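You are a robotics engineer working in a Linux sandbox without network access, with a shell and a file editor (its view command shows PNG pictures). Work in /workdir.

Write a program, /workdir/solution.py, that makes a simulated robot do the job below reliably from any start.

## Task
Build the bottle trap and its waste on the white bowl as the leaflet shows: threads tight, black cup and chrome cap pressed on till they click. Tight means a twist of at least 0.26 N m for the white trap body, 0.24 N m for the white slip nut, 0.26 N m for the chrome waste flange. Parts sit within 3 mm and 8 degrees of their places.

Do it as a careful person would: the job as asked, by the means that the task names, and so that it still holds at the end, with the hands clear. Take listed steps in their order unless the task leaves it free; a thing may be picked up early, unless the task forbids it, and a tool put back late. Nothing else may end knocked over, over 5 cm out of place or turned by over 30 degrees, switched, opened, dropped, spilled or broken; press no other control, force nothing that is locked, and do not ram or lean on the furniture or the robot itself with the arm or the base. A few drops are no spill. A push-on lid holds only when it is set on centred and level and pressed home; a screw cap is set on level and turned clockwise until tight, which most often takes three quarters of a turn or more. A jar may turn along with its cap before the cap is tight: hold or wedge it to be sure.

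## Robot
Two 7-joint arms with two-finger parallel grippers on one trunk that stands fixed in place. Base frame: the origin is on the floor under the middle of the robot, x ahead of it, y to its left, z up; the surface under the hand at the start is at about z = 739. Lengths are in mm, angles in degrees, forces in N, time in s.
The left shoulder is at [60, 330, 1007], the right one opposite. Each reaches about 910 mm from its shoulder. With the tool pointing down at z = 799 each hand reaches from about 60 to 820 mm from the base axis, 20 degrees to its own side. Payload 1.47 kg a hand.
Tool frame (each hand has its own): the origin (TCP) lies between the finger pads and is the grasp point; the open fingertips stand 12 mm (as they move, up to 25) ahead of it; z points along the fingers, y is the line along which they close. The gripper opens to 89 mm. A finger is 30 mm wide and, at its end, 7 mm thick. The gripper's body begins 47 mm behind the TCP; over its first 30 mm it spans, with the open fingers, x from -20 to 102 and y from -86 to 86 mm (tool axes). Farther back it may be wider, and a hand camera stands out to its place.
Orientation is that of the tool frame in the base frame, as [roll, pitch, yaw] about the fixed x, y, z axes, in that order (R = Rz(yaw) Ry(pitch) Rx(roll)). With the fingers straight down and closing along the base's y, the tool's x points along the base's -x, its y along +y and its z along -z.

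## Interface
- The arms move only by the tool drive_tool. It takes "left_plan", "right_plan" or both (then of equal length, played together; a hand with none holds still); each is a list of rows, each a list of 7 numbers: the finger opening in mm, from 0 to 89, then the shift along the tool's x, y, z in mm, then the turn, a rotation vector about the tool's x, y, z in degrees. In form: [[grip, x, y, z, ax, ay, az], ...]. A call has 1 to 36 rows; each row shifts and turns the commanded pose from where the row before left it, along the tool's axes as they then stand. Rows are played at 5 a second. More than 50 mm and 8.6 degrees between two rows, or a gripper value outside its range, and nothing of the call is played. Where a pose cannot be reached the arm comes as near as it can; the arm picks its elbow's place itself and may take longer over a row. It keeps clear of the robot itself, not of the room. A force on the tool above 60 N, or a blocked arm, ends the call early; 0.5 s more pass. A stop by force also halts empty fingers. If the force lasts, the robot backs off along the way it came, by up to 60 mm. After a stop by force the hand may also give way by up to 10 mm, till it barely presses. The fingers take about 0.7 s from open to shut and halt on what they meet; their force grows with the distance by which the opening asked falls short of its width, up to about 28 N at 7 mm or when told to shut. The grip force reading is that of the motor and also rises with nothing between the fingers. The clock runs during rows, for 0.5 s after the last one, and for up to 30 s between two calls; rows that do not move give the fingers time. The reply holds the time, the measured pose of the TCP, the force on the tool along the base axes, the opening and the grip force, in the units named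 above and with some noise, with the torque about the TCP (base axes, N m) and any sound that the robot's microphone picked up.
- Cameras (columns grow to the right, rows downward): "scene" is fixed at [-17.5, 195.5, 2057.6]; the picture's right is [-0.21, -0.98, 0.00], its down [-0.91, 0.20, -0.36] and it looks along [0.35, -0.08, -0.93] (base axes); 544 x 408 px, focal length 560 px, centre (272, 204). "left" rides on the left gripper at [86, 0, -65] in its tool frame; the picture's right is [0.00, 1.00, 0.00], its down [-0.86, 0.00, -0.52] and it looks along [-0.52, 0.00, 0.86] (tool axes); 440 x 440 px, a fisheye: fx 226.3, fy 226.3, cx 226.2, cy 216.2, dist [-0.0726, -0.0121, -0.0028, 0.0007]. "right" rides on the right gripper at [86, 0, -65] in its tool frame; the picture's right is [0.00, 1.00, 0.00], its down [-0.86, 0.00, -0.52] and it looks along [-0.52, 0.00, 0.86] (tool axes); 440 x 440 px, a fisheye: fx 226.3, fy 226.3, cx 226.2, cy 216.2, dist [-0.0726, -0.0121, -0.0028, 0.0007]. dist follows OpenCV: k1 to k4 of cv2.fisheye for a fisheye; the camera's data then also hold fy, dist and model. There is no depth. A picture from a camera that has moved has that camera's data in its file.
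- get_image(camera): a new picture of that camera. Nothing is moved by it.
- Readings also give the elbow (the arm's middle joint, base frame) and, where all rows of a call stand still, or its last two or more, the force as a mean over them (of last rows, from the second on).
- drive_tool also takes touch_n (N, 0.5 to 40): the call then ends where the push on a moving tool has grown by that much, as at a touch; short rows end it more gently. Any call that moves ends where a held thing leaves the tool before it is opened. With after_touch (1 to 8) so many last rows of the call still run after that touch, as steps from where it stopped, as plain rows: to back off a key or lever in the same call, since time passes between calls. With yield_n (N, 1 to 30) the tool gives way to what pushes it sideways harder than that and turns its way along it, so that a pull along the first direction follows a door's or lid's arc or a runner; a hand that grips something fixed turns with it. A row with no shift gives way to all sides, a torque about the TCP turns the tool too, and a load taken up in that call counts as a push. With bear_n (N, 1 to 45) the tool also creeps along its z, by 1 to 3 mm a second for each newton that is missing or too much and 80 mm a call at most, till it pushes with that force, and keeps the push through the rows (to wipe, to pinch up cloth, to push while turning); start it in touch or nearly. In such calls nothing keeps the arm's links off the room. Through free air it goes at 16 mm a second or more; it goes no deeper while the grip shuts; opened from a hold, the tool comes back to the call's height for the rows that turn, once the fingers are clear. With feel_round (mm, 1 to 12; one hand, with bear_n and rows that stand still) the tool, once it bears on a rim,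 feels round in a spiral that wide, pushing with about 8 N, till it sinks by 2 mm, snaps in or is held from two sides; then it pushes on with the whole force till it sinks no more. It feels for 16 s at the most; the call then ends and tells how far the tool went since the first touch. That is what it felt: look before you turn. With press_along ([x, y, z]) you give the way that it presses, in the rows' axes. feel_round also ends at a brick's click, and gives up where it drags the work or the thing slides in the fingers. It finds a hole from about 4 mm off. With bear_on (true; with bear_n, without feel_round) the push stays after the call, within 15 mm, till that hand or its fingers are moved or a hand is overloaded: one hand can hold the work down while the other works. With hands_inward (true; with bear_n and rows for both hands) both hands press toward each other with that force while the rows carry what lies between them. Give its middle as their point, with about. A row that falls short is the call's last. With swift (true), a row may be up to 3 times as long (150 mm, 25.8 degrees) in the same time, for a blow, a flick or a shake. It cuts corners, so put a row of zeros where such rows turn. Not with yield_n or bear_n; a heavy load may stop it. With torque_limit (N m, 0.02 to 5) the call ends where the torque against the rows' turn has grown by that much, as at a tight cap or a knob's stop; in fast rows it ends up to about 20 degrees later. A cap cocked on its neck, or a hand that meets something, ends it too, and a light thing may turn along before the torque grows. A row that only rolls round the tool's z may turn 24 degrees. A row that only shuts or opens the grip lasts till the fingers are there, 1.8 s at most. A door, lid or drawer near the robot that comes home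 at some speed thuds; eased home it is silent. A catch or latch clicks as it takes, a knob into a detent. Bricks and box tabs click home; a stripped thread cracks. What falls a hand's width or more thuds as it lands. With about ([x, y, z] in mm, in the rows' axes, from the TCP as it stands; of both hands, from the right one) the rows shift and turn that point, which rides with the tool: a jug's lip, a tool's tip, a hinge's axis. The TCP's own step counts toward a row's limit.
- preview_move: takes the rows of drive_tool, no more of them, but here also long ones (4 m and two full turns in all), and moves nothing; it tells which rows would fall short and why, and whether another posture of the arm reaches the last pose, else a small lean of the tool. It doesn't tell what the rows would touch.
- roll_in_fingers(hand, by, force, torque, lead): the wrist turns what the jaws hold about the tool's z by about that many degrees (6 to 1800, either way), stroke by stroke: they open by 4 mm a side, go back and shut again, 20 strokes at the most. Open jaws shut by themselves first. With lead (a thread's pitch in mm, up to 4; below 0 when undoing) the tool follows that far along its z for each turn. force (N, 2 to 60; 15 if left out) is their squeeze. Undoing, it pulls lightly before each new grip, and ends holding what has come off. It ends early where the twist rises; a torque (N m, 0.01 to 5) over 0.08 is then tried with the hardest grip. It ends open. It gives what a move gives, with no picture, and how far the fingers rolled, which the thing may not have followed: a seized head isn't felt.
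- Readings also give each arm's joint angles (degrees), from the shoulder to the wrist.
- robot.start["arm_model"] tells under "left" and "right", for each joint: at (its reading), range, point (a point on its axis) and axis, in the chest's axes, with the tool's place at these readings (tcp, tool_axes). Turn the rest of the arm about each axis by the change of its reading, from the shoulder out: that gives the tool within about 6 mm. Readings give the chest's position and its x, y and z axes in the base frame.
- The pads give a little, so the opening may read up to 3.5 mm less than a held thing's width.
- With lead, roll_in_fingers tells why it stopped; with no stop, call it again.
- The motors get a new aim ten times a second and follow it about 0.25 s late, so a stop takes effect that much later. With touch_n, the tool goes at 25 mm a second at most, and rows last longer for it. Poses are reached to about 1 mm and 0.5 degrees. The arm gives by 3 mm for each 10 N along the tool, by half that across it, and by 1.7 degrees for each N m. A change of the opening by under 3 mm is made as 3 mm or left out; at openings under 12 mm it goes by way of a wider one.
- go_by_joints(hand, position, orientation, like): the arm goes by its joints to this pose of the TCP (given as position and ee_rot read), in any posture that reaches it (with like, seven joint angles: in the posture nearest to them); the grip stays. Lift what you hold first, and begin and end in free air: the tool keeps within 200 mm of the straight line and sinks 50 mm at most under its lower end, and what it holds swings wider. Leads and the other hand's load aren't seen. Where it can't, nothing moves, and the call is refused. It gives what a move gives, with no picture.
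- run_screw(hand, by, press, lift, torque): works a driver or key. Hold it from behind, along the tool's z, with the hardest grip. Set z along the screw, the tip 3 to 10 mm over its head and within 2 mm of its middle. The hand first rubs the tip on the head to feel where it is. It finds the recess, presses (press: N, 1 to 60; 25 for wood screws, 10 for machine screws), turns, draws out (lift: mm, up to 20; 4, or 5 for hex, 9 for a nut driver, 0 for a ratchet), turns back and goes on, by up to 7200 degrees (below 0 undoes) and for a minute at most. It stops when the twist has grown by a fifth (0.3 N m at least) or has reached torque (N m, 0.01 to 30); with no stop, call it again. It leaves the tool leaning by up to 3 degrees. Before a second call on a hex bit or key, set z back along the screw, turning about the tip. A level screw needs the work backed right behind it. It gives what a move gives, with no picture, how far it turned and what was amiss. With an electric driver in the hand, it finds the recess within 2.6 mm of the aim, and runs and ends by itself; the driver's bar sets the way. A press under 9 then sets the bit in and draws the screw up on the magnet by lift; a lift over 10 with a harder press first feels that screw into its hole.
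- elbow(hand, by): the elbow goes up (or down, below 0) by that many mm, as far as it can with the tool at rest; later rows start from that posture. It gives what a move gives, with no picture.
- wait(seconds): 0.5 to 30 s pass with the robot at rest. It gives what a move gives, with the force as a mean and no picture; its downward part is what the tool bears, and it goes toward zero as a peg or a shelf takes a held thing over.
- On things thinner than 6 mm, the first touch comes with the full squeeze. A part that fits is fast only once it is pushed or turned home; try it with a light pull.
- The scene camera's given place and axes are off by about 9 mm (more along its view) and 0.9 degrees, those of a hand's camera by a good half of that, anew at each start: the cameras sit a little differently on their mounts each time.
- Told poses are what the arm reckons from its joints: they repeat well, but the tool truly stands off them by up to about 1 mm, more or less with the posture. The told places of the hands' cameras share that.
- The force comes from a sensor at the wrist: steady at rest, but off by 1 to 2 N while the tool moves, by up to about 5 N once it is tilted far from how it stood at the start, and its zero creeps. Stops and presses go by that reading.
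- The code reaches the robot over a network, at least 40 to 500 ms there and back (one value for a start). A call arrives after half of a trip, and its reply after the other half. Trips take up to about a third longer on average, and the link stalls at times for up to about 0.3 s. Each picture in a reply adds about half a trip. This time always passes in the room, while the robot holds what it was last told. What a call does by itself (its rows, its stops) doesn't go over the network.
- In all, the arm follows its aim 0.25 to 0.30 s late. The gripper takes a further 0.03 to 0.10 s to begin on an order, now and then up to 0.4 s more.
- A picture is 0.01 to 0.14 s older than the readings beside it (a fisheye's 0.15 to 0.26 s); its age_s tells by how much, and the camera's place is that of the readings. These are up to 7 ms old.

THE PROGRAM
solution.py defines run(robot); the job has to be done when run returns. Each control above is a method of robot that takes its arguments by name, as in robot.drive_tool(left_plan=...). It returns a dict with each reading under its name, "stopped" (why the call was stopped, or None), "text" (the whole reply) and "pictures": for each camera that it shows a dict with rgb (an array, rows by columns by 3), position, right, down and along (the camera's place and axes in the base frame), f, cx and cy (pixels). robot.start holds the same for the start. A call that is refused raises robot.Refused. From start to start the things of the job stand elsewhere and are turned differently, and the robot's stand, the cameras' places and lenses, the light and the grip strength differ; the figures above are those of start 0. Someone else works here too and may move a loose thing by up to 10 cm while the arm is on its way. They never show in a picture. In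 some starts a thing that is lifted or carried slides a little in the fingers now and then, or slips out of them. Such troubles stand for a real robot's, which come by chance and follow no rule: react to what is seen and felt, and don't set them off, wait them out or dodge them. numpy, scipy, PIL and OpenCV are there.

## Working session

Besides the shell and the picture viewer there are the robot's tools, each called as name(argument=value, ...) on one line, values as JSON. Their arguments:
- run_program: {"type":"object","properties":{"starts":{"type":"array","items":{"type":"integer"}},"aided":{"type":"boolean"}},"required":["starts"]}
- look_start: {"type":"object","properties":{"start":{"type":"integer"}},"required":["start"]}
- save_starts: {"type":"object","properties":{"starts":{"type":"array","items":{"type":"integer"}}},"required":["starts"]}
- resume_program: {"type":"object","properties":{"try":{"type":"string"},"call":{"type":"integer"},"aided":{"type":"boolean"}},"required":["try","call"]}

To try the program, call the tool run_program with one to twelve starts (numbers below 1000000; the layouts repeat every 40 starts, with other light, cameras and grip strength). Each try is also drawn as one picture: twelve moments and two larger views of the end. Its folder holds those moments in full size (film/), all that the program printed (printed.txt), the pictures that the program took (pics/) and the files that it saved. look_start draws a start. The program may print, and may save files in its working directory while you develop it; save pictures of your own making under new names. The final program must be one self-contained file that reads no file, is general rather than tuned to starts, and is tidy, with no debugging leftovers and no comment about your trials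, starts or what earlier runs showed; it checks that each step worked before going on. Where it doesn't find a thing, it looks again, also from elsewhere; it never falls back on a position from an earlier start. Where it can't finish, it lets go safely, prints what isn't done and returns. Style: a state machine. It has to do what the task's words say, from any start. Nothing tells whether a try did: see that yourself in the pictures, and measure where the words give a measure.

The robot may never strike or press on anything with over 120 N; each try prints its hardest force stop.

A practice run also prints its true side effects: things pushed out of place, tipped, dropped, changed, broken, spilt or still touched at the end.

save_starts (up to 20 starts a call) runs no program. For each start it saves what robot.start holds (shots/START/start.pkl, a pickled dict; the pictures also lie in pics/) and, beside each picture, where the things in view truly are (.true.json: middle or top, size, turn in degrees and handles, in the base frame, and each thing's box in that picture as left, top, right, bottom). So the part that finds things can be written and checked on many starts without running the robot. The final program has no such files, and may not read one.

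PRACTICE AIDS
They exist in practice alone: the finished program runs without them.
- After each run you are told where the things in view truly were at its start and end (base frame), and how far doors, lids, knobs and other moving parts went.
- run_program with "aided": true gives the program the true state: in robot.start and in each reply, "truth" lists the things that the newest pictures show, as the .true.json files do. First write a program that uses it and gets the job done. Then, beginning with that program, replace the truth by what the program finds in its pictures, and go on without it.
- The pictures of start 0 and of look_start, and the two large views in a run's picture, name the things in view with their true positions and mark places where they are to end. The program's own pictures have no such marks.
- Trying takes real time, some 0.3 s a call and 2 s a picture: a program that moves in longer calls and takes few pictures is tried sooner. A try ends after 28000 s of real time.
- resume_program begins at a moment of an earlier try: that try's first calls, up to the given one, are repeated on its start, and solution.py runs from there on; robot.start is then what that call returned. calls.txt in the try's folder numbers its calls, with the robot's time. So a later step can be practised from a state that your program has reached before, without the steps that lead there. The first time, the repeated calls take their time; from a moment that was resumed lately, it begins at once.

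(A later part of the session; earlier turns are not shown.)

```bash
cd /workdir/runs; grep -v "^    \. .* \(go<look\|go<park\|set_grip<go\)" 020_start13/log.txt | cut -c1-175 | head -210
```

```text
== calibrate - 0 0s real 0
    . 1 4s l calibrate<run J [ 359.3  440.1 1086.9] F [0.1 0.  0. ] Tz 0.01 g 88.9 dq1 j3=-1
    . 2 7s r calibrate<run J [ 360.  -439.6 1086.7] F [-0.4  0.2  0.1] Tz -0.02 g 88.9 dq1 j3=-0
    . 3 9s l calibrate_arm<calibrate J [ 509.8  299.7 1048.9] F [0.1 0.4 0.1] Tz -0.04 g 88.9 dq0 j3=0
    . 4 11s l set_grip<calibrate_arm 1 [ 510.3  299.8 1049. ] F [0.  0.2 0.2] Tz -0.03 g 0.0  j3=0
    . 7 15s l calibrate_arm<calibrate J [ 510.    99.9 1048.8] F [0.2 0.3 0.4] Tz -0.04 g 0.0 dq1 j3=1
   mount 0.86 [-3.  -3.   1.4] [-0.1  0.1  0.4] true [512.0, -36.0, 782.0] z-1 yaw-88 t0 err [1.1 0.4 0.6] t0.0 yaw0
    . 23 41s l go<approach J [512.9 -36.  862.5] F [-0.1  0.2  0.1] Tz 0.01 g 37.8 dq0 j3=0
    . 25 43s l press_home<calibrate_arm 1 [513.  -35.8 857.5] F [0.  0.  0.2] Tz 0.01 g 37.8  j3=1
    . 26 46s l press_home<calibrate_arm 16 [513.2 -35.7 834.7] F [-0.4  0.3  0.7] Tz 0.00 g 37.8  j3=1 stopped in row 11 (left hand): TOUCH
    . 27 47s l bear<press_home 2 [513.1 -35.6 834.6] F [-0.3 -0.2  6.4] Tz -0.02 g 37.8  j3=1
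    . 28 49s l bear<press_home 2 [513.1 -35.5 834.7] F [-0.4  0.   0.6] Tz 0.01 g 37.8  j3=1
    . 29 50s l back_out<press_home 2 [512.7 -35.2 862. ] F [0. 0. 0.] Tz 0.00 g 37.8  j3=1
   pressed bowl 0.3 clicks 0
   mount 0.87 [-3.  -2.7  1.2] [-0.   0.1  0.4] true [512.0, -36.0, 782.0] z-1 yaw-87 t0 err [1.1 0.4 0.9] t0.0 yaw0
    . 33 57s r calibrate_arm<calibrate J [ 510.4 -299.7 1048.2] F [-0.2  0.1  0. ] Tz -0.02 g 88.9 dq0 j3=0
    . 34 58s r set_grip<calibrate_arm 1 [ 510.2 -299.7 1049.5] F [-0.2 -0.2  0. ] Tz -0.01 g 0.0  j3=0
    . 37 63s r calibrate_arm<calibrate J [ 510.3 -100.5 1049.5] F [-0.3  0.   0. ] Tz -0.02 g 0.0 dq2 j3=1
   mount 0.87 [1.9 1.  4.2] [-0.1  0.1  0.1] true [512.0, -36.0, 782.0] z-2 yaw-87 t0 err [ 0.8 -0.3 -0.8] t0.0 yaw0
    . 53 90s r go<approach J [513.5 -36.5 861.3] F [-0.1 -0.1  0.1] Tz -0.02 g 37.8 dq1 j3=0
    . 55 92s r press_home<calibrate_arm 1 [512.6 -36.4 856.4] F [-0.1  0.1  0.1] Tz -0.02 g 37.8  j3=1
    . 56 94s r press_home<calibrate_arm 16 [512.9 -36.3 834.8] F [-0.6 -0.3  1. ] Tz -0.02 g 37.8  j3=1 stopped in row 10 (right hand): TOUCH
    . 57 96s r bear<press_home 2 [512.8 -36.3 834.7] F [ 0.  -0.9  7.4] Tz -0.01 g 37.8  j3=1
    . 58 97s r bear<press_home 2 [512.5 -36.3 834.8] F [-0.5 -0.1  1. ] Tz -0.02 g 37.8  j3=1
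    . 59 98s r back_out<press_home 2 [512.5 -36.6 861.3] F [-0.2 -0.1  0.1] Tz -0.02 g 37.8  j3=1
   pressed bowl 1.8 clicks 0
   mount 0.87 [1.6 0.4 2.5] [-0.6  0.1  0.3] true [512.0, -36.0, 782.0] z1 yaw-87 t0 err [ 0.8 -0.3  1. ] t0.0 yaw0
   board [468.1 -37.4 754.9] -87.75 [319. 148.] {'name': 'trap parts board', 'centre': [467.0, -38.0, 758.0], 'size': [640.0, 300.0, 25.0], 'yaw': -88.0, 'tilt': 0, 'foot_top_
   leaflet [768.7 -39.8 881.8] -78.75000000000001 480.0 {'name': 'trap leaflet', 'centre': [787.0, -43.0, 878.0], 'size': [420.0, 193.0, 265.0], 'yaw': -79.0, 'tilt': 0, 'foot
== survey - 62 103s real 91
   found seal true [306.0, -30.0, 756.0] z-12 yaw108 t16 err [2.3 0.  2.9] t17.9 yaw-90
   found body true [579.0, 269.0, 778.0] z-15 yaw-119 t93 err [0.3 0.8 0.5] t92.4 yaw-119 bowl yaw-87 t0 body yaw-119
   found pipe true [365.0, 77.0, 802.0] z-1 yaw-71 t0 err [1.5 0.1 0.4] t0.0 yaw0
   found washer true [534.0, 114.0, 759.0] z-1 yaw-103 t0 err [1.3 0.2 0.4] t0.0 yaw0
   found nut true [394.0, -45.0, 764.0] z-1 yaw77 t0 err [0.7 0.3 0.9] t0.0 yaw45 bowl yaw-87 t0 body yaw-119
   found cup true [582.0, -159.0, 777.0] z-1 yaw-43 t0 err [ 1.3 -1.1  0.9] t0.0 yaw0
   found gasket true [325.0, -286.0, 759.0] z-12 yaw164 t17 err [ 0.5  2.  -0.1] t19.1 yaw-90
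   found flange true [387.0, -151.0, 770.0] z-1 yaw-88 t0 err [ 0.4 -0.1  0.9] t0.0 yaw0
   found catcher true [478.0, -230.0, 776.0] z-1 yaw127 t0 err [-0.   0.7  0.9] t0.0 yaw0
   found cap true [468.0, -322.0, 763.0] z-1 yaw-137 t0 err [ 0.  -0.1  1.4] t0.0 yaw0
== choose - 101 166s real 159
== locate seal 101 166s real 159
   refine seal 0.86 true [306.0, -30.0, 756.0] z-12 yaw108 t16 err [ 0.6  0.9 -0.3] t15.5 yaw-90
   fit is_at seal 0.87 moved [0.2 0.1 0. ] true [306.0, -30.0, 756.0] z-12 yaw108 t16 err [ 0.8  1.  -0.3] t15.5 yaw-90
== grasp seal 109 193s real 180
    . 112 202s l go<approach J [326.5 -90.  894.1] F [-0.3  0.2  0.2] Tz -0.02 g 0.0 dq3 j3=3
    . 113 205s l go<approach 7 [288.  -30.7 823.4] F [-0.1  0.4  0.1] Tz -0.03 g 0.0  j3=2
   fit is_at seal 0.80 moved [ 0.3 -0.4 -0. ] true [306.0, -30.0, 756.0] z-12 yaw108 t16 err [ 0.9  0.5 -0.3] t15.5 yaw-90
   refine seal 0.84 true [306.0, -30.0, 756.0] z-12 yaw108 t16 err [ 0.7  0.8 -0.4] t15.8 yaw-90
    . 116 209s l reach_in<grasp 10 [301.5 -29.8 776.7] F [-0.4  0.2  0.1] Tz -0.02 g 0.0  j3=0
    . 117 210s l set_grip<grasp 1 [301.3 -29.7 776.7] F [-0.4  0.2  0.5] Tz -0.01 g 18.3  j3=0
    . 118 212s l back_out<grasp 4 [287.9 -30.  823.4] F [-0.4  0.  -0.3] Tz -0.01 g 18.3  j3=3
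   fit see_load seal 0.82 moved [-0.1  0.1 -0. ] true [293.0, -30.0, 802.0] z34 yaw109 t16 err [1.  0.5 0.1] t15.7 yaw-90
   fit see_load seal 0.78 moved [-0.   0.6 -0.4] true [293.0, -30.0, 802.0] z34 yaw109 t16 err [ 1.   0.9 -0.3] t15.8 yaw-90
   fit see_load seal 0.78 moved [-0.   0.5 -0.4] true [293.0, -30.0, 802.0] z34 yaw109 t16 err [ 1.   0.9 -0.2] t15.8 yaw-90
   load left lean 0 State.SET_ON
== set_on seal 120 213s real 201
    . 121 216s l go<approach 4 [ 333.3 -101.8  907.7] F [-0.5  0.2  0. ] Tz -0.03 g 18.3  j3=5
    . 122 218s l go<approach J [512.6 -35.6 894.1] F [-0.5  0.1  0.1] Tz -0.01 g 18.3 dq1 j3=1
    . 123 220s l go<approach 3 [513.2 -35.6 854.7] F [-0.3  0.3  0.1] Tz -0.01 g 18.3  j3=1
   fit see_load seal 0.74 moved [ 0.1 -0.2 -0. ] true [512.0, -36.0, 832.0] z73 yaw155 t0 err [0.9 0.3 0.7] t0.1 yaw-45
   fit see_load seal 0.75 moved [ 0.1 -0.4  0.1] true [512.0, -36.0, 832.0] z73 yaw155 t0 err [0.9 0.1 0.9] t0.3 yaw-45
   fit see_load seal 0.74 moved [ 0.1 -0.3  0.1] true [512.0, -36.0, 832.0] z73 yaw155 t0 err [0.9 0.1 0.9] t0.3 yaw-45
   support 0.79 [ 0.1  0.2 -0. ] true [512.0, -36.0, 782.0] z-1 yaw-87 t0 err [1.2 0.5 0.9] t0.0 yaw0
    . 126 224s l set_on<run 3 [513.1 -35.9 839.9] F [-0.3  0.1  0.2] Tz -0.01 g 18.3  j3=1
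    . 127 225s l lower<set_on 3 [513.4 -35.  834.7] F [-0.4  0.1  0.4] Tz -0.01 g 18.3  j3=1 stopped in row 3 (left hand): TOUCH
    . 128 227s l bear<set_on 3 [513.2 -35.3 832.8] F [ 0.6 -0.8  8.8] Tz -0.01 g 18.3  j3=1
    . 129 228s l bear<set_on 3 [513.3 -35.3 832.8] F [-0.1  0.   0.4] Tz -0.01 g 18.3  j3=1
    . 130 229s l set_grip<let_go 1 [513.2 -35.3 832.8] F [-0.3  0.   0.2] Tz 0.00 g 0.0  j3=1
    . 131 231s l back_out<let_go 3 [513.4 -35.3 870.9] F [-0.2  0.   0. ] Tz -0.02 g 0.0  j3=1
== press seal 131 231s real 226
    . 133 233s l go<approach 1 [513.4 -35.5 869.8] F [-0.2  0.1 -0.1] Tz 0.00 g 38.6  j3=1
    . 135 236s l press_home<press 1 [513.1 -36.3 865.4] F [-0.4  0.   0.1] Tz -0.01 g 38.6  j3=1
    . 136 239s l press_home<press 11 [513.4 -36.  839.9] F [-0.5  0.4  0.6] Tz 0.00 g 38.6  j3=1 stopped in row 11 (left hand): TOUCH
    . 137 240s l bear<press_home 4 [512.4 -35.5 837.2] F [ 1.  -1.5 13.4] Tz 0.00 g 39.8  j3=1
    . 138 243s l bear<press_home 4 [512.7 -35.4 836.8] F [-1.3  0.7 30.8] Tz 0.00 g 40.6  j3=2
    . 139 245s l bear<press_home 7 [512.6 -35.1 837.6] F [-1.   0.6  2.4] Tz 0.00 g 38.2  j3=2
    . 140 246s l back_out<press_home 3 [512.9 -35.1 862. ] F [-0.2 -0.1  0. ] Tz 0.00 g 37.8  j3=2 stopped in row 3 (left hand): the held thing left the tool
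    . 141 247s l back_out<press_home 1 [513.  -36.  870.4] F [-0.3  0.  -0.1] Tz -0.01 g 37.8  j3=2
   pressed seal -0.1 clicks 0
== check seal 141 247s real 256
   fit find_on_stack seal 0.81 moved [-0.1  0.2 -0.3] true [512.0, -35.0, 809.0] z49 yaw155 t0 err [ 1.  -0.2  0.1] t1.2 yaw-45
== choose seal 147 254s real 262
== locate body 147 254s real 262
   refine body 0.84 true [579.0, 269.0, 778.0] z-15 yaw-119 t93 err [-0.1  1.1  0.4] t92.4 yaw-119 bowl yaw-87 t0 body yaw-119
   fit is_at body 0.89 moved [-0.2 -0.1  0. ] true [579.0, 269.0, 778.0] z-15 yaw-119 t93 err [-0.3  1.   0.4] t92.4 yaw-119 bowl yaw-87 t0 body yaw-119
== grasp body 154 266s real 273
    . 156 271s l go<approach J [550.7 302.5 840.3] F [-0.3  0.3  0.1] Tz 0.00 g 62.0 dq2 j3=2
   fit is_at body 0.84 moved [-0.1  0.1 -0. ] true [579.0, 269.0, 778.0] z-15 yaw-119 t93 err [-0.3  1.3  0.4] t92.4 yaw-119 bowl yaw-87 t0 body yaw-119
   refine body 0.84 true [579.0, 269.0, 778.0] z-15 yaw-119 t93 err [-0.2  1.2  0.1] t92.3 yaw-119 bowl yaw-87 t0 body yaw-119
    . 159 276s l reach_in<grasp 10 [550.8 303.9 792.3] F [-0.3  0.1 -0.1] Tz 0.01 g 62.0  j3=3
    . 160 279s l set_grip<grasp 1 [550.5 304.8 792.5] F [ 0.2 -0.1  0.2] Tz 0.01 g 41.7  j3=3
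    . 161 280s l back_out<grasp 4 [550.1 305.1 841.2] F [-0.3  0.1 -0.6] Tz 0.00 g 41.7  j3=2
   fit see_load body 0.75 moved [-0.9  0.2  0.2] true [578.0, 270.0, 826.0] z33 yaw-119 t93 err [-0.1  1.4  0.2] t92.5 yaw-119 bowl yaw-87 t0 body yaw-119
   fit see_load body 0.77 moved [-1.   0.1  0. ] true [578.0, 270.0, 826.0] z33 yaw-119 t93 err [-0.2  1.3  0.2] t92.4 yaw-119 bowl yaw-87 t0 body yaw-119
   fit see_load body 0.77 moved [-1.   0.1  0.1] true [578.0, 270.0, 826.0] z33 yaw-119 t93 err [-0.2  1.3  0.2] t92.4 yaw-119 bowl yaw-87 t0 body yaw-119
   load left lean -86 State.SET_ON
== set_on body 163 282s real 291
    . 164 284s l go<approach 5 [549.9 304.9 980.5] F [-0.3  0.2 -0.8] Tz -0.01 g 41.7  j3=2
    . 165 286s l go<approach J [526.5 125.  938.3] F [ 0.5  0.  -0.9] Tz -0.03 g 41.7 dq0 j3=1
    . 166 288s l go<approach J [520.  -23.8 972.1] F [ 0.6  0.2 -1.5] Tz -0.04 g 41.7 dq2 j3=2
    . 167 290s l go<approach 4 [519.9 -23.3 912.7] F [ 0.5  0.3 -1. ] Tz -0.04 g 41.7  j3=2
   fit see_load body 0.88 moved [ 0.2  1.  -0.3] true [521.0, -45.0, 871.0] z73 yaw-44 t1 err [2.3 0.4 0.3] t1.0 yaw-45 bowl yaw-87 t0 body yaw-44
   fit see_load body 0.89 moved [ 0.1  1.1 -0.3] true [521.0, -45.0, 871.0] z73 yaw-44 t1 err [2.3 0.5 0.3] t1.0 yaw-45 bowl yaw-87 t0 body yaw-44
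   fit see_load body 0.89 moved [ 0.1  1.1 -0.3] true [521.0, -45.0, 871.0] z73 yaw-44 t1 err [2.3 0.5 0.3] t1.0 yaw-45 bowl yaw-87 t0 body yaw-44
   support 0.68 [ 0.8  0.1 -0.4] true [512.0, -35.0, 809.0] z49 yaw155 t0 err [1.8 0.  0. ] t0.0 yaw-45
    . 170 293s l set_on<run 2 [520.6 -23.1 900.4] F [ 0.6  0.2 -1.3] Tz -0.04 g 41.7  j3=3
    . 171 295s l lower<set_on 5 [520.7 -23.3 888.5] F [0.8 0.3 0.1] Tz -0.04 g 41.7  j3=3 stopped in row 5 (left hand): TOUCH
    . 172 296s l set_grip<let_go 1 [520.7 -23.2 888.4] F [ 0.6  0.3 -0.6] Tz -0.04 g 61.6  j3=3
    . 173 298s l back_out<let_go 3 [520.2 -22.9 924.5] F [ 0.7  0.3 -0.6] Tz -0.07 g 61.6  j3=3
== screw body 173 298s real 312
    . 177 308s r go<approach J [513.6 -35.  942.4] F [-0.4 -0.5 -0.2] Tz -0.02 g 53.8 dq3 j3=3
   wrench right 0 -290.9778323588128 -2.9778323588128046
    . 178 310s r reach_in<descend 10 [513.4 -35.9 895.8] F [-0.3 -0.4 -0.2] Tz -0.01 g 53.8  j3=3
    . 179 314s r roll<go_round 13 [513.9 -36.5 895.1] F [-0.3 -0.4 -0.1] Tz -0.02 g 53.8  j3=-35
   twist -0.02 turned 0
    . 180 316s r set_grip<_bear 1 [513.9 -36.1 895.4] F [-0.3 -0.4 -0.1] Tz -0.03 g 42.1  j3=-35
    . 181 318s r _bear<turn 5 [513.2 -35.5 895. ] F [-1.5 -0.6 21.6] Tz -0.03 g 42.1  j3=-35
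    . 182 326s r turn<screw_body 36 [513.8 -36.1 894.9] F [-0.7 -1.1 20.1] Tz -0.24 g 42.1  j3=6
    . 183 327s r _bear<release 5 [513.7 -35.9 895.1] F [-0.6 -0.6  0.9] Tz -0.03 g 42.1  j3=6
    . 184 329s r set_grip<release 1 [513.8 -36.  895.1] F [-0.4 -0.4 -0.1] Tz -0.03 g 53.8  j3=6
    . 185 332s r roll<go_round 13 [513.7 -35.4 895.8] F [-0.4 -0.3  0.1] Tz 0.00 g 53.8  j3=-32
   twist 0.02 turned 0
    . 186 334s r set_grip<_bear 1 [514.  -35.6 895.9] F [-0.5 -0.2 -0.2] Tz -0.01 g 41.7  j3=-32
    . 187 336s r _bear<turn 5 [513.8 -35.6 895.4] F [-2.1 -0.5 22.7] Tz -0.02 g 41.7  j3=-32
    . 188 339s r turn<screw_body 9 [513.6 -36.  895.2] F [-1.  -1.3 21.8] Tz -0.26 g 41.7  j3=-23
    . 189 340s r _bear<turn 1 [513.6 -35.8 895.2] F [-0.6 -1.2 18.6] Tz -0.04 g 41.7  j3=-23
    . 190 342s r turn<run_on 9 [514.  -36.1 894.7] F [-0.6 -1.  19.7] Tz 0.03 g 41.7  j3=-32
    . 191 344s r _bear<release 4 [513.9 -36.  894.9] F [-0.7 -0.4  0.8] Tz -0.02 g 41.7  j3=-32
    . 192 345s r set_grip<release 1 [513.9 -36.  894.9] F [-0.3 -0.4 -0.2] Tz -0.02 g 53.8  j3=-32
    . 193 349s r roll<go_round 13 [513.5 -35.9 894.8] F [-0.4 -0.5 -0.3] Tz -0.03 g 53.8  j3=6
   twist -0.03 turned 69
    . 194 351s r set_grip<_bear 1 [513.7 -35.8 895.2] F [-0.4 -0.6 -0.4] Tz -0.02 g 42.1  j3=5
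    . 195 352s r _bear<turn 4 [513.9 -35.9 894.8] F [-1.  -1.5 18.6] Tz -0.01 g 42.1  j3=6
    . 196 360s r turn<run_on 36 [513.7 -35.8 892.6] F [-0.4 -1.2 19.4] Tz 0.00 g 42.1  j3=-34
    . 197 362s r _bear<release 4 [513.6 -35.9 892.8] F [-0.1 -0.3 -0.2] Tz -0.02 g 42.1  j3=-36
    . 198 363s r set_grip<release 1 [513.5 -35.9 892.7] F [-0.4 -0.3 -0.3] Tz -0.03 g 53.8  j3=-36
    . 199 367s r roll<go_round 13 [513.7 -35.4 893.5] F [-0.1 -0.3 -0.3] Tz -0.03 g 53.8  j3=3
   twist 0.00 turned 357
    . 200 368s r set_grip<_bear 1 [513.9 -35.7 893.7] F [-0.4 -0.5 -0.4] Tz -0.02 g 42.1  j3=3
    . 201 370s r _bear<turn 4 [513.7 -35.7 893.5] F [-0.8 -1.5 19.9] Tz -0.02 g 42.1  j3=3
    . 202 378s r turn<run_on 36 [513.7 -35.8 891.3] F [-1.2 -0.7 21.2] Tz -0.01 g 42.1  j3=-39
    . 203 380s r _bear<release 4 [513.3 -35.8 891.5] F [0.5 0.  0.2] Tz -0.02 g 42.1  j3=-39
    . 204 381s r set_grip<release 1 [513.3 -35.9 891.6] F [-0.1 -0.3 -0.2] Tz -0.03 g 53.8  j3=-39
    . 205 384s r roll<go_round 13 [513.5 -35.2 891.7] F [-0.1 -0.2 -0.3] Tz -0.03 g 53.8  j3=1
   twist 0.00 turned 645
    . 206 386s r set_grip<_bear 1 [514.  -35.7 891.8] F [-0.4 -0.7  2.2] Tz -0.02 g 41.7  j3=1
    . 207 388s r _bear<turn 4 [514.1 -36.  891.6] F [-0.8 -0.9 21. ] Tz -0.04 g 41.7  j3=1
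    . 208 397s r turn<run_on 36 [513.9 -35.7 889.6] F [-1.1  0.1 22.4] Tz 0.00 g 41.7  j3=-40
    . 209 399s r _bear<release 4 [513.2 -35.9 889.7] F [0.2 0.1 0.2] Tz -0.03 g 41.7  j3=-41
    . 210 400s r set_grip<release 1 [513.3 -35.8 889.7] F [-0.3 -0.3 -0.2] Tz -0.03 g 53.4  j3=-41
    . 211 404s r roll<go_round 13 [513.6 -36.1 889.2] F [-0.1 -0.4 -0.3] Tz -0.04 g 53.4  j3=0
   twist -0.01 turned 933
    . 212 406s r set_grip<_bear 1 [514.1 -35.9 889.3] F [-0.1 -0.2 -0.1] Tz -0.04 g 41.3  j3=0
    . 213 407s r _bear<turn 4 [514.  -36.1 889.1] F [ 0.1 -0.9 17.9] Tz -0.03 g 41.3  j3=0
    . 214 411s r turn<run_on 16 [513.4 -36.1 888.3] F [-0.7 -1.3 18.1] Tz -0.01 g 41.3  j3=-16
    . 215 418s r turn<run_on 30 [513.5 -36.1 888.1] F [-0.9 -1.1  1.3] Tz -0.05 g 41.3  j3=-27 stopped in row 26 (right hand): the torque grew by the amount asked
    . 216 419s r set_grip<release 1 [513.6 -35.9 888.1] F [-0.2 -0.5 -0.1] Tz -0.02 g 53.4  j3=-27
    . 217 421s r roll<go_round 4 [513.7 -35.6 888.1] F [-0.2 -0.5 -0.1] Tz -0.03 g 53.4  j3=-13
    . 218 424s r reach_in<descend 10 [513.8 -35.6 838.2] F [-0.2 -0.5 -0.1] Tz -0.02 g 53.4  j3=-14
   twist 0.02 turned 1122
    . 219 425s r set_grip<_bear 1 [513.8 -35.5 839. ] F [-0.4 -0.4 -0.1] Tz -0.02 g 53.0  j3=-14
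    . 220 428s r _bear<turn 9 [513.9 -35.1 835.9] F [-2.6 -2.1 42.5] Tz 0.03 g 53.0  j3=-14
    . 221 429s r turn<nip 1 [513.8 -35.1 835.9] F [ 0.8 -0.6 40.7] Tz 0.15 g 53.0  j3=-14
   twist 0.17 turned 1126
    . 222 430s r turn<nip 1 [513.7 -35.2 835.9] F [ 0.8 -0.8 40.8] Tz 0.18 g 53.0  j3=-15
   twist 0.20 turned 1128
    . 223 431s r turn<nip 1 [513.8 -35.1 835.9] F [ 0.1 -1.4 41. ] Tz 0.21 g 53.0  j3=-15
   twist 0.23 turned 1130
    . 224 432s r turn<nip 1 [513.8 -35.1 835.9] F [-1.8 -2.4 41.6] Tz 0.29 g 53.0  j3=-15
   twist 0.31 turned 1132
    . 225 433s r turn<nip 1 [513.8 -35.  835.9] F [-2.  -2.2 41.8] Tz 0.27 g 53.0  j3=-16
   twist 0.29 turned 1134
    . 226 434s r turn<nip 1 [513.6 -35.1 835.9] F [ 0.5 -0.9 41. ] Tz 0.28 g 53.0  j3=-16
   twist 0.30 turned 1136
    . 227 435s r turn<nip 1 [513.5 -35.1 835.9] F [ 0.5 -0.7 40.9] Tz 0.35 g 53.0  j3=-16
   twist 0.37 turned 1138
    . 228 436s r turn<nip 1 [513.5 -34.9 835.9] F [-2.4 -2.1 41.9] Tz 0.29 g 53.0  j3=-16
   twist 0.31 turned 1140
    . 229 437s r turn<nip 1 [513.4 -34.8 835.9] F [-2.5 -2.5 42.1] Tz 0.44 g 53.0  j3=-17
   twist 0.46 turned 1142
    . 230 440s r _bear<release 9 [513.8 -34.8 838.3] F [-0.2 -0.6 -0.2] Tz -0.04 g 53.0  j3=-16
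    . 231 441s r set_grip<release 1 [513.9 -34.9 839.2] F [-0.2 -0.5 -0.2] Tz -0.03 g 65.5  j3=-17
    . 232 444s r reach_in<descend 10 [514.2 -35.6 887.6] F [-0.2 -0.4 -0.2] Tz -0.03 g 65.5  j3=-17
   fit see_outlet body 0.50 moved [ 0.3  0.5 -1.1] true [508.0, -49.0, 840.0] z43 yaw-109 t0 err [0.3 1.  7.2] t0.3 yaw-113 bowl yaw-112 t0 body yaw-109
   fit see_outlet body 0.49 moved [ 0.3  0.5 -1.2] true [508.0, -49.0, 840.0] z43 yaw-109 t0 err [-1.6  2.1  7.2] t0.3 yaw-122 bowl yaw-112 t0 body yaw-109
   fit see_outlet body 0.47 moved [ 0.3  0.5 -1.3] true [508.0, -49.0, 840.0] z43 yaw-109 t0 err [3.4 0.2 7. ] t0.3 yaw-100 bowl yaw-112 t0 body yaw-109
   fit see_outlet body 0.44 moved [ 0.4  0.6 -1.2] true [508.0, -49.0, 840.0] z43 yaw-109 t0 err [7.1 0.1 7.1] t0.3 yaw-85 bowl yaw-112 t0 body yaw-109
   twist -0.01 turned 1142
    . 235 448s r set_grip<_bear 1 [514.2 -35.6 887.3] F [-0.2 -0.3 -0.2] Tz -0.04 g 42.1  j3=-17
    . 236 453s r turn<point_outlet 21 [513.  -35.7 887.3] F [-0.9 -0.9 -0.1] Tz -0.01 g 42.1  j3=-43
    . 237 454s r set_grip<release 1 [513.2 -35.4 887.6] F [-0.3 -0.4 -0.2] Tz -0.03 g 53.8  j3=-42
    . 238 458s r roll<go_round 13 [513.4 -35.3 888.4] F [-0.3 -0.3 -0.1] Tz -0.03 g 53.8  j3=0
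   twist 0.00 turned 1305
    . 239 460s r set_grip<_bear 1 [513.3 -35.5 888.3] F [-0.2 -0.6 -0.1] Tz -0.04 g 42.1  j3=0
    . 240 461s r turn<point_outlet 3 [513.2 -35.2 888.3] F [-0.8 -0.5 -0.2] Tz -0.01 g 42.1  j3=-5
    . 241 463s r set_grip<release 1 [513.5 -35.4 888.2] F [-0.1 -0.5 -0.2] Tz -0.03 g 53.8  j3=-5
== check body 241 463s real 630
    . 242 464s r back_out<go 4 [513.1 -35.9 943.2] F [-0.2 -0.5 -0.1] Tz -0.03 g 53.8  j3=-5
   fit find_on_stack body 0.78 moved [-0.9 -0.5 -0.3] true [518.0, -23.0, 840.0] z43 yaw64 t0 err [1.2 0.5 0.7] t0.7 yaw63 bowl yaw61 t0 body yaw64
== choose body 248 473s real 637
RESULT stop at built 2 t=473 real=637 
```

```bash
cd /workdir; wc -l src/*.py dev/*.py dev/*.sh; ls runs | tail -8
```

```text
   125 src/a_geom.py
    76 src/b_cam.py
   100 src/c_shape.py
   107 src/d_fit.py
   127 src/e_kit.py
   220 src/e_search.py
   236 src/f_arm.py
   273 src/g_plan.py
   116 src/h_wrench.py
   510 src/i_build.py
    23 dev/cam.py
    13 dev/e1.py
    21 dev/e10.py
    29 dev/e11.py
    28 dev/e12.py
    22 dev/e13.py
    74 dev/e14.py
    73 dev/e15.py
    23 dev/e2.py
    29 dev/e3.py
    35 dev/e4.py
    28 dev/e5.py
    19 dev/e6.py
    25 dev/e7.py
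    11 dev/e8.py
    30 dev/e9.py
    22 dev/lib.py
    49 dev/lib0.py
   108 dev/mock.py
    16 dev/mont.py
    35 dev/shapes0.py
     7 dev/sub.py
    22 dev/t1.py
    82 dev/t2.py
    21 dev/t3.py
    35 dev/t4.py
    20 dev/t5.py
    25 dev/t6.py
    24 dev/t7.py
     7 dev/truth.py
    77 dev/wrap.py
   189 dev/x0.py
     4 dev/allmock.sh
     2 dev/lg.sh
     2 dev/lg2.sh
     4 dev/mk.sh
  3124 total
019_start58
019_start64
019_start73
019_start75
020_start1
020_start13
020_start24
020_start3
```

```bash
cd /workdir; cat src/a_geom.py src/b_cam.py src/c_shape.py src/d_fit.py
```

```text
"""Builds the bottle trap on its bowl, part by part, in the leaflet's order.

The parts are known by their shapes. The hand cameras are calibrated on the
bowl, and find each part by fitting its outline: on the table, in the fingers
and on the stack. Lengths are in mm, angles in degrees, poses 4 x 4 matrices.
"""
import itertools
from dataclasses import dataclass
from enum import Enum, auto
from functools import partial

import cv2
import numpy as np
from scipy.optimize import linear_sum_assignment
from scipy.spatial import cKDTree
from scipy.spatial.transform import Rotation

# ---------------------------------------------------------------- geometry

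X, Y, Z = np.eye(3)
DOWN = np.diag([-1.0, 1.0, -1.0])
HANDS = ("left", "right")
CAMERA = np.array([86.0, 0.0, -65.0])


def first(items):
    return items[0]


def norm(v):
    return np.linalg.norm(v, axis=-1)


def unit(v):
    v = np.asarray(v, float)
    return v / (norm(v)[..., None] + 1e-12)


def turn(vector):
    """Rotation matrix of a rotation vector."""
    return cv2.Rodrigues(np.radians(np.asarray(vector, float)))[0]


def turn_vector(matrix):
    return Rotation.from_matrix(matrix[:3, :3]).as_rotvec(degrees=True)


def swing(a, b):
    """The smallest rotation that takes direction a to direction b."""
    axis = np.cross(a, b)
    if norm(axis) < 1e-9:
        axis = np.cross(a, X if abs(a[0]) < 0.9 else Y)
    return turn(unit(axis) * angle_between(a, b))


def angle_between(a, b):
    return np.degrees(np.arccos(np.clip(unit(a) @ unit(b), -1, 1)))


def heading(v):
    return np.degrees(np.arctan2(v[1], v[0]))


def wrap(angle):
    return (angle + 180) % 360 - 180


def pose(position=(0, 0, 0), rotation=np.eye(3)):
    result = np.eye(4)
    result[:3, :3], result[:3, 3] = rotation, position
    return result


def inverse(p):
    return pose(-p[:3, 3] @ p[:3, :3], p[:3, :3].T)


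def apply(p, points):
    return np.asarray(points, float) @ p[:3, :3].T + p[:3, 3]


def shifted(p, shift):
    return pose(p[:3, 3] + shift, p[:3, :3])


def turned(p, rotation, about):
    """Pose p after a rotation about a point, both in p's parent frame."""
    return pose(about - rotation @ about, rotation) @ p


def tilt_of(p):
    return angle_between(p[:3, 2], Z)


def upright(p):
    """The rotation of a pose, with its tilt taken out."""
    return swing(p[:3, 2], Z) @ p[:3, :3]


def between(a, b, share):
    rotation = a[:3, :3] @ turn(share * turn_vector(inverse(a) @ b))
    return pose(a[:3, 3] + share * (b[:3, 3] - a[:3, 3]), rotation)


def apart(a, b):
    """Distance and angle from one pose to another."""
    return norm(a[:3, 3] - b[:3, 3]), norm(turn_vector(inverse(a) @ b))


def fingertip(gap):
    """How far the fingertips stand ahead of the TCP at an opening."""
    return -30.3 + np.sqrt(55.0 ** 2 - (gap / 2 - 9.4) ** 2)


def hand_boxes(gap):
    """The hand as boxes, each two corners in the tool's frame; the last two are its body and camera."""
    half, tip = gap / 2, fingertip(gap)
    finger = np.array([[[-15, half, tip - 40], [15, half + 7, tip]],
                       [[-10, half, tip - 45], [10, half + 16, tip - 8]],
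                       [[-19, half + 2, tip - 66], [19, half + 27, tip - 38]],
                       [[-14, 30, -77], [14, max(half + 42, 64), tip - 52]]])
    body = [[[-38, -55, -170], [38, 55, -47]], [[38, -30, -170], [105, 30, -47]]]
    return np.concatenate([finger, np.sort(finger * [1, -1, 1], axis=1), body])


# ----------------------------------------------------------------- cameras

class Calibration:
    """How an arm and its camera differ from what the robot tells of them."""

    def __init__(self):
        self.mount, self.offset, self.white = np.eye(4), np.zeros(3), None


class View:
    """A picture of a hand's fisheye camera, with the pose and the opening of that hand."""

    def __init__(self, picture, told_tool, gap, calibration):
        self.rgb = np.asarray(picture["rgb"], np.float32)
        axes = np.column_stack([picture[k] for k in ("right", "down", "along")])
        self.told = pose(picture["position"], Rotation.from_matrix(axes).as_matrix())
        self.told_tool, self.calibration = told_tool, calibration
        self.fingers = hand_boxes(gap)[:-2] + [[-2, -1, -1], [2, 1, 1]]
        self.centre = np.array([picture["cx"], picture["cy"]])
        self.angles = np.linspace(0, 1.3, 600)
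        self.radii = picture["f"] * self.angles * np.polyval([*picture["dist"][::-1], 1], self.angles ** 2)

    @property
    def camera(self):
        return shifted(self.told, self.calibration.offset) @ self.calibration.mount

    @property
    def eye(self):
        return self.camera[:3, 3]

    def pixels(self, local):
        """Pixels of points that are given in the camera's frame."""
        off_axis = np.hypot(local[..., 0], local[..., 1]) + 1e-9
        radius = np.interp(np.arctan2(off_axis, local[..., 2]), self.angles, self.radii)
        return self.centre + local[..., :2] * (radius / off_axis)[..., None]

    def project(self, points):
        return self.pixels(apply(inverse(self.camera), points))

    def rays(self, pixels):
        angles = np.interp(norm(pixels - self.centre), self.radii, self.angles)[:, None]
        return np.hstack([unit(pixels - self.centre) * np.sin(angles), np.cos(angles)]) @ self.camera[:3, :3].T

    def sample(self, pixels, image=None, interpolation=cv2.INTER_LINEAR):
        """Colours at an array of pixels with one or two leading axes."""
        image = self.rgb if image is None else image
        grid = pixels.astype(np.float32).reshape(-1, pixels.shape[-2], 2)
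        values = cv2.remap(image, grid, None, interpolation, borderMode=cv2.BORDER_REPLICATE)
        return values.reshape(pixels.shape[:-1] + image.shape[2:])

    def tints(self, points):
        """Redness, blueness and brightness at some points, as logarithms against white."""
        colours = np.log(self.sample(self.project(points)) / self.calibration.white + 0.12)
        red, green, blue = np.moveaxis(colours, -1, 0)
        return np.stack([red - green, blue - green, colours.max(axis=-1)], axis=-1)

    def sees(self, points):
        """Which points are in the picture and not behind the camera's own hand."""
        pixels = self.project(points)
        seen = (norm(pixels - self.centre) < 206) & (pixels[..., 1] < 362)
        to_tool = inverse(shifted(self.told_tool, self.calibration.offset))
        eye = apply(to_tool, self.eye)
        rays = apply(to_tool, points[seen]) - eye + 1e-9
        free = np.ones(len(rays), bool)
        for box in self.fingers:
            reach = (box - eye)[:, None] / rays
            enter, leave = reach.min(axis=0).max(axis=1), reach.max(axis=0).min(axis=1)
            free &= (enter > leave) | (enter > 1) | (leave < 0)
        seen[seen] = free
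        return seen


def nearest(views, point, count):
    return sorted(views, key=lambda view: norm(view.eye - point))[:count]


# ------------------------------------------------------------------ shapes

class Lathe:
    """A solid of revolution; its section is a ring of (radius, height) corners."""

    CELL, PAD = 0.25, 4.0

    def __init__(self, section, frame=np.eye(4)):
        self.section, self.frame = np.array(section, float), frame
        self.low = self.section[:, 1].min() - self.PAD
        cells = (self.section - [0, self.low]) / self.CELL
        self.grid = np.zeros((cells.max(axis=0)[::-1] + self.PAD / self.CELL).astype(int), np.uint8)
        cv2.fillPoly(self.grid, [np.round(cells).astype(np.int32)], 1)

    def contains(self, points):
        local = apply(inverse(self.frame), points)
        column = (np.hypot(local[..., 0], local[..., 1]) / self.CELL + 0.5).astype(int)
        row = ((local[..., 2] - self.low) / self.CELL + 0.5).astype(int)
        rows, columns = self.grid.shape
        return self.grid[np.clip(row, 0, rows - 1), np.minimum(column, columns - 1)] > 0

    def contours(self, eye, spacing):
        """Points, tangents and outward normals of its rims, and of its flanks from an eye."""
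        eye = apply(inverse(self.frame), eye)
        steps = np.roll(self.section, -1, axis=0) - self.section
        normals = unit(steps[:, ::-1] * [1, -1])
        found = []
        for corner, step, normal, before in zip(self.section, steps, normals, np.roll(normals, 1, axis=0)):
            if corner[0] > 1:
                angles = np.linspace(0, 2 * np.pi, int(2 * np.pi * corner[0] / spacing) + 2)[:-1]
                radial = np.column_stack([np.cos(angles), np.sin(angles), 0 * angles])
                mean = unit(normal + before)
                found.append((radial * corner[0] + Z * corner[1], np.cross(Z, radial),
                              radial * mean[0] + Z * mean[1], np.full(len(angles), normal @ before < 0.6)))
            cosine = (normal @ corner - normal[1] * eye[2]) / (normal[0] * np.hypot(*eye[:2]) + 1e-9)
            count = int(norm(step) / spacing + 0.3)
            if abs(cosine) < 1 and count and corner[0] + step[0] / 2 > 1:
                line = corner + step * (np.arange(count)[:, None] + 0.5) / count
                for side in (1, -1):
                    radial = turn(Z * (heading(eye) + side * np.degrees(np.arccos(cosine)))) @ X
                    plane = np.array([radial, Z])
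                    found.append((line @ plane, np.tile(unit(step) @ plane, (count, 1)),
                                  np.tile(normal @ plane, (count, 1)), np.ones(count, bool)))
        points, tangents, outward, sharp = (np.concatenate(column) for column in zip(*found))
        rotation = self.frame[:3, :3].T
        return apply(self.frame, points), tangents @ rotation, outward @ rotation, sharp


class Shape:
    """A rigid thing made of solids of revolution."""

    def __init__(self, *lathes):
        self.lathes, self.is_round = lathes, len(lathes) == 1
        self.skin = np.concatenate([self._skin(lathe) for lathe in lathes])
        self.radius, self.height = lathes[0].section.max(axis=0)
        self.middle = Z * self.height / 2
        self.extent = norm(self.skin - self.middle).max()

    @staticmethod
    def _skin(lathe, spacing=6):
        points = []
        for a, b in zip(lathe.section, np.roll(lathe.section, -1, axis=0)):
            for radius, height in np.linspace(a, b, int(norm(b - a) / spacing) + 2)[:-1]:
                angles = np.linspace(0, 2 * np.pi, int(2 * np.pi * radius / spacing) + 2)[:-1]
                points += [(radius * np.cos(t), radius * np.sin(t), height) for t in angles]
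        return apply(lathe.frame, points)

    def contains(self, points):
        return np.any([lathe.contains(points) for lathe in self.lathes], axis=0)

    def blocks(self, points, directions, nearest=0.8):
        """Which rays run into the shape."""
        steps = np.arange(nearest, 2 * self.extent, 1.5)[:, None]
        return self.contains(points[:, None] + steps * directions[:, None]).any(axis=1)

    def edges(self, eye, spacing):
        """What an eye sees of it: edge points, the way across each, and if it is on the outline."""
        columns = zip(*(lathe.contours(eye, spacing) for lathe in self.lathes))
        points, tangents, outward, sharp = (np.concatenate(column) for column in columns)
        sight = unit(eye - points)
        seen = ~self.blocks(points + 0.45 * outward, sight, 0)
        points, tangents, outward, sharp, sight = (a[seen] for a in (points, tangents, outward, sharp, sight))
        across = unit(np.cross(tangents, sight))
        across *= np.where(np.sum(across * outward, axis=1) < 0, -1, 1)[:, None]
        outline = ~self.blocks(points + 0.45 * across, -sight, -3)
        crowded = self.blocks(points + 1.5 * across, sight) & outline
        keep = (outline | sharp) & ~crowded
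        return points[keep], across[keep], outline[keep]

    def face(self, eye):
        """Some points of its skin that an eye sees."""
        points = self.skin[::len(self.skin) // 150 + 1]
        return points[~self.blocks(points, unit(eye - points), 1.5)]

    def resting(self, tilt):
        """Its pose as it lies at a tilt with its middle over the origin; a side branch sinks till it rests, too."""
        attitude = turn(Y * (0 if self.is_round or tilt % 180 == 0 else 10)) @ turn(X * tilt)
        return pose(-attitude @ self.middle * [1, 1, 0] - Z * (self.skin @ attitude[2]).min(), attitude)


# --------------------------------------------------------- fitting outlines

class EdgeMatch:
    """The edges of one shape in one view, with the picture's steps across each."""

    STEP = 0.5

    def __init__(self, view, shape, in_camera, reach, hiders=(), spacing=2.0):
        self.view = view
        world = view.camera @ in_camera
        eye = inverse(in_camera)[:3, 3]
        spacing *= max(1, norm(eye - shape.middle) / 200)
        points, across, outline = shape.edges(eye, spacing)
        seen = view.sees(apply(world, points)) & view.sees(apply(world, points + 1.2 * across))
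        for other, where in hiders:
            there = apply(inverse(where) @ world, points)
            sight = unit(apply(inverse(where), view.camera[:3, 3]) - there)
            start = np.sum((other.middle - there) * sight, axis=1) - other.extent
            nearest = there + sight * (start + other.extent)[:, None]
            near = seen & (norm(nearest - other.middle) < other.extent) & (start > -2 * other.extent)
            entry = there + sight * np.maximum(start, 0)[:, None]
            seen[near] = ~other.blocks(entry[near], sight[near])
        self.points, self.outline = points[seen], outline[seen]
        self.count = len(self.points)
        if not self.count:
            return
        self.pixels = view.pixels(apply(in_camera, self.points))
        along = np.cross(across[seen], unit(eye - self.points))
        tangent = unit(view.pixels(apply(in_camera, self.points + 0.1 * along)) - self.pixels)
        self.normals = tangent[:, ::-1] * [1, -1]
        self.offsets = np.arange(-reach, reach + self.STEP / 2, self.STEP)
        spots = np.arange(-reach - 2, reach + 2 + self.STEP / 2, self.STEP)
        line = self.pixels[:, None] + spots[:, None] * self.normals[:, None]
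        colours = sum(view.sample(line + slide * tangent[:, None], interpolation=cv2.INTER_CUBIC)
                      for slide in (-1, 0, 1)) / 3
        slope = norm(colours[:, 2:] - colours[:, :-2])
        level = np.sqrt(norm(colours[:, 4:-4]) / 200 + 0.1)
        before, here, after = slope[:, 2:-4], slope[:, 3:-3], slope[:, 4:-2]
        peak = (here >= before) & (here > after)
        self.places = self.offsets + peak * self.STEP * (after - before) / (4 * here - 2 * (before + after) + 1e-6)
        strength = np.maximum(here / level - 2.5, 0) * peak
        self.strength = strength / (strength + 20)

    def moved(self, in_camera):
        """How far each point has moved across its edge in the picture."""
        return np.sum((self.view.pixels(apply(in_camera, self.points)) - self.pixels) * self.normals, axis=1)

    def pull(self, in_camera, blur):
        """For each point, the way to the likeliest step near it, and a weight."""
        way = self.places - self.moved(in_camera)[:, None]
        likelihood = self.strength ** 2 * np.exp(-0.5 * (way / blur) ** 2)
        total = likelihood.sum(axis=1) + 1e-9
        weight = total / (total + 0.08) * np.where(self.outline, 1, 0.4)
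        return (likelihood * way).sum(axis=1) / total, weight

    def support(self, in_camera):
        """For each point, how clearly the picture has an edge right there."""
        way = self.places - self.moved(in_camera)[:, None]
        return (np.minimum(3 * self.strength, 1) * np.exp(-0.5 * way ** 2)).max(axis=1)


def fit_edges(pairs, layout, spread, reach, hiders=(), spacing=2.0):
    """Finds the unknowns for which shapes best cover the edges in their views.

    pairs holds (view, shape); layout(x) gives each shape's pose in its camera.
    The unknowns x are expected within spread of zero, the edges within reach
    pixels. Returns x and the share of the edges that the pictures bear out.
    """
    spread = np.maximum(spread, 1e-3)
    x = np.zeros(len(spread))
    blurs = [max(reach / 2, 1.0)]
    while blurs[-1] > 1:
        blurs.append(max(blurs[-1] / 2, 1.0))
    for blur in blurs + [0.7]:
        matches = [EdgeMatch(view, shape, where, round(2 * blur + 1.5), hiders, spacing)
                   for (view, shape), where in zip(pairs, layout(x))]
        if sum(match.count for match in matches) < 12:
            return x, 0.0

        def each(method, values, *more):
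            return [method(match, where, *more) for match, where in zip(matches, layout(values)) if match.count]

        slopes = np.column_stack([np.concatenate(each(EdgeMatch.moved, x + 0.02 * step)) / 0.02
                                  for step in np.eye(len(x))])
        prior = (max(blur, 3) / spread) ** 2
        for _ in range(5):
            way, weight = (np.concatenate(column) for column in zip(*each(EdgeMatch.pull, x, blur)))
            weighted = slopes.T * weight
            x = x + np.linalg.solve(weighted @ slopes + np.diag(prior), weighted @ way - prior * x)
    support = np.concatenate(each(EdgeMatch.support, x))
    weight = np.concatenate([np.where(match.outline, 1, 0.4) for match in matches if match.count])
    return x, float(support @ weight / weight.sum())


def fit_pose(shape, views, guess, spread, reach, hiders=(), axes=np.eye(3), spacing=2.0):
    """Refines a shape's pose; spread is the doubt along and about the given axes."""
    middle = apply(guess, shape.middle)
    to_cameras = [inverse(view.camera) for view in views]

    def placed(x):
        return shifted(turned(guess, turn(axes @ x[3:]), middle), axes @ x[:3])

    x, score = fit_edges([(view, shape) for view in views], lambda x: to_cameras @ placed(x),
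                         spread, reach, hiders, spacing)
    return placed(x), score
```

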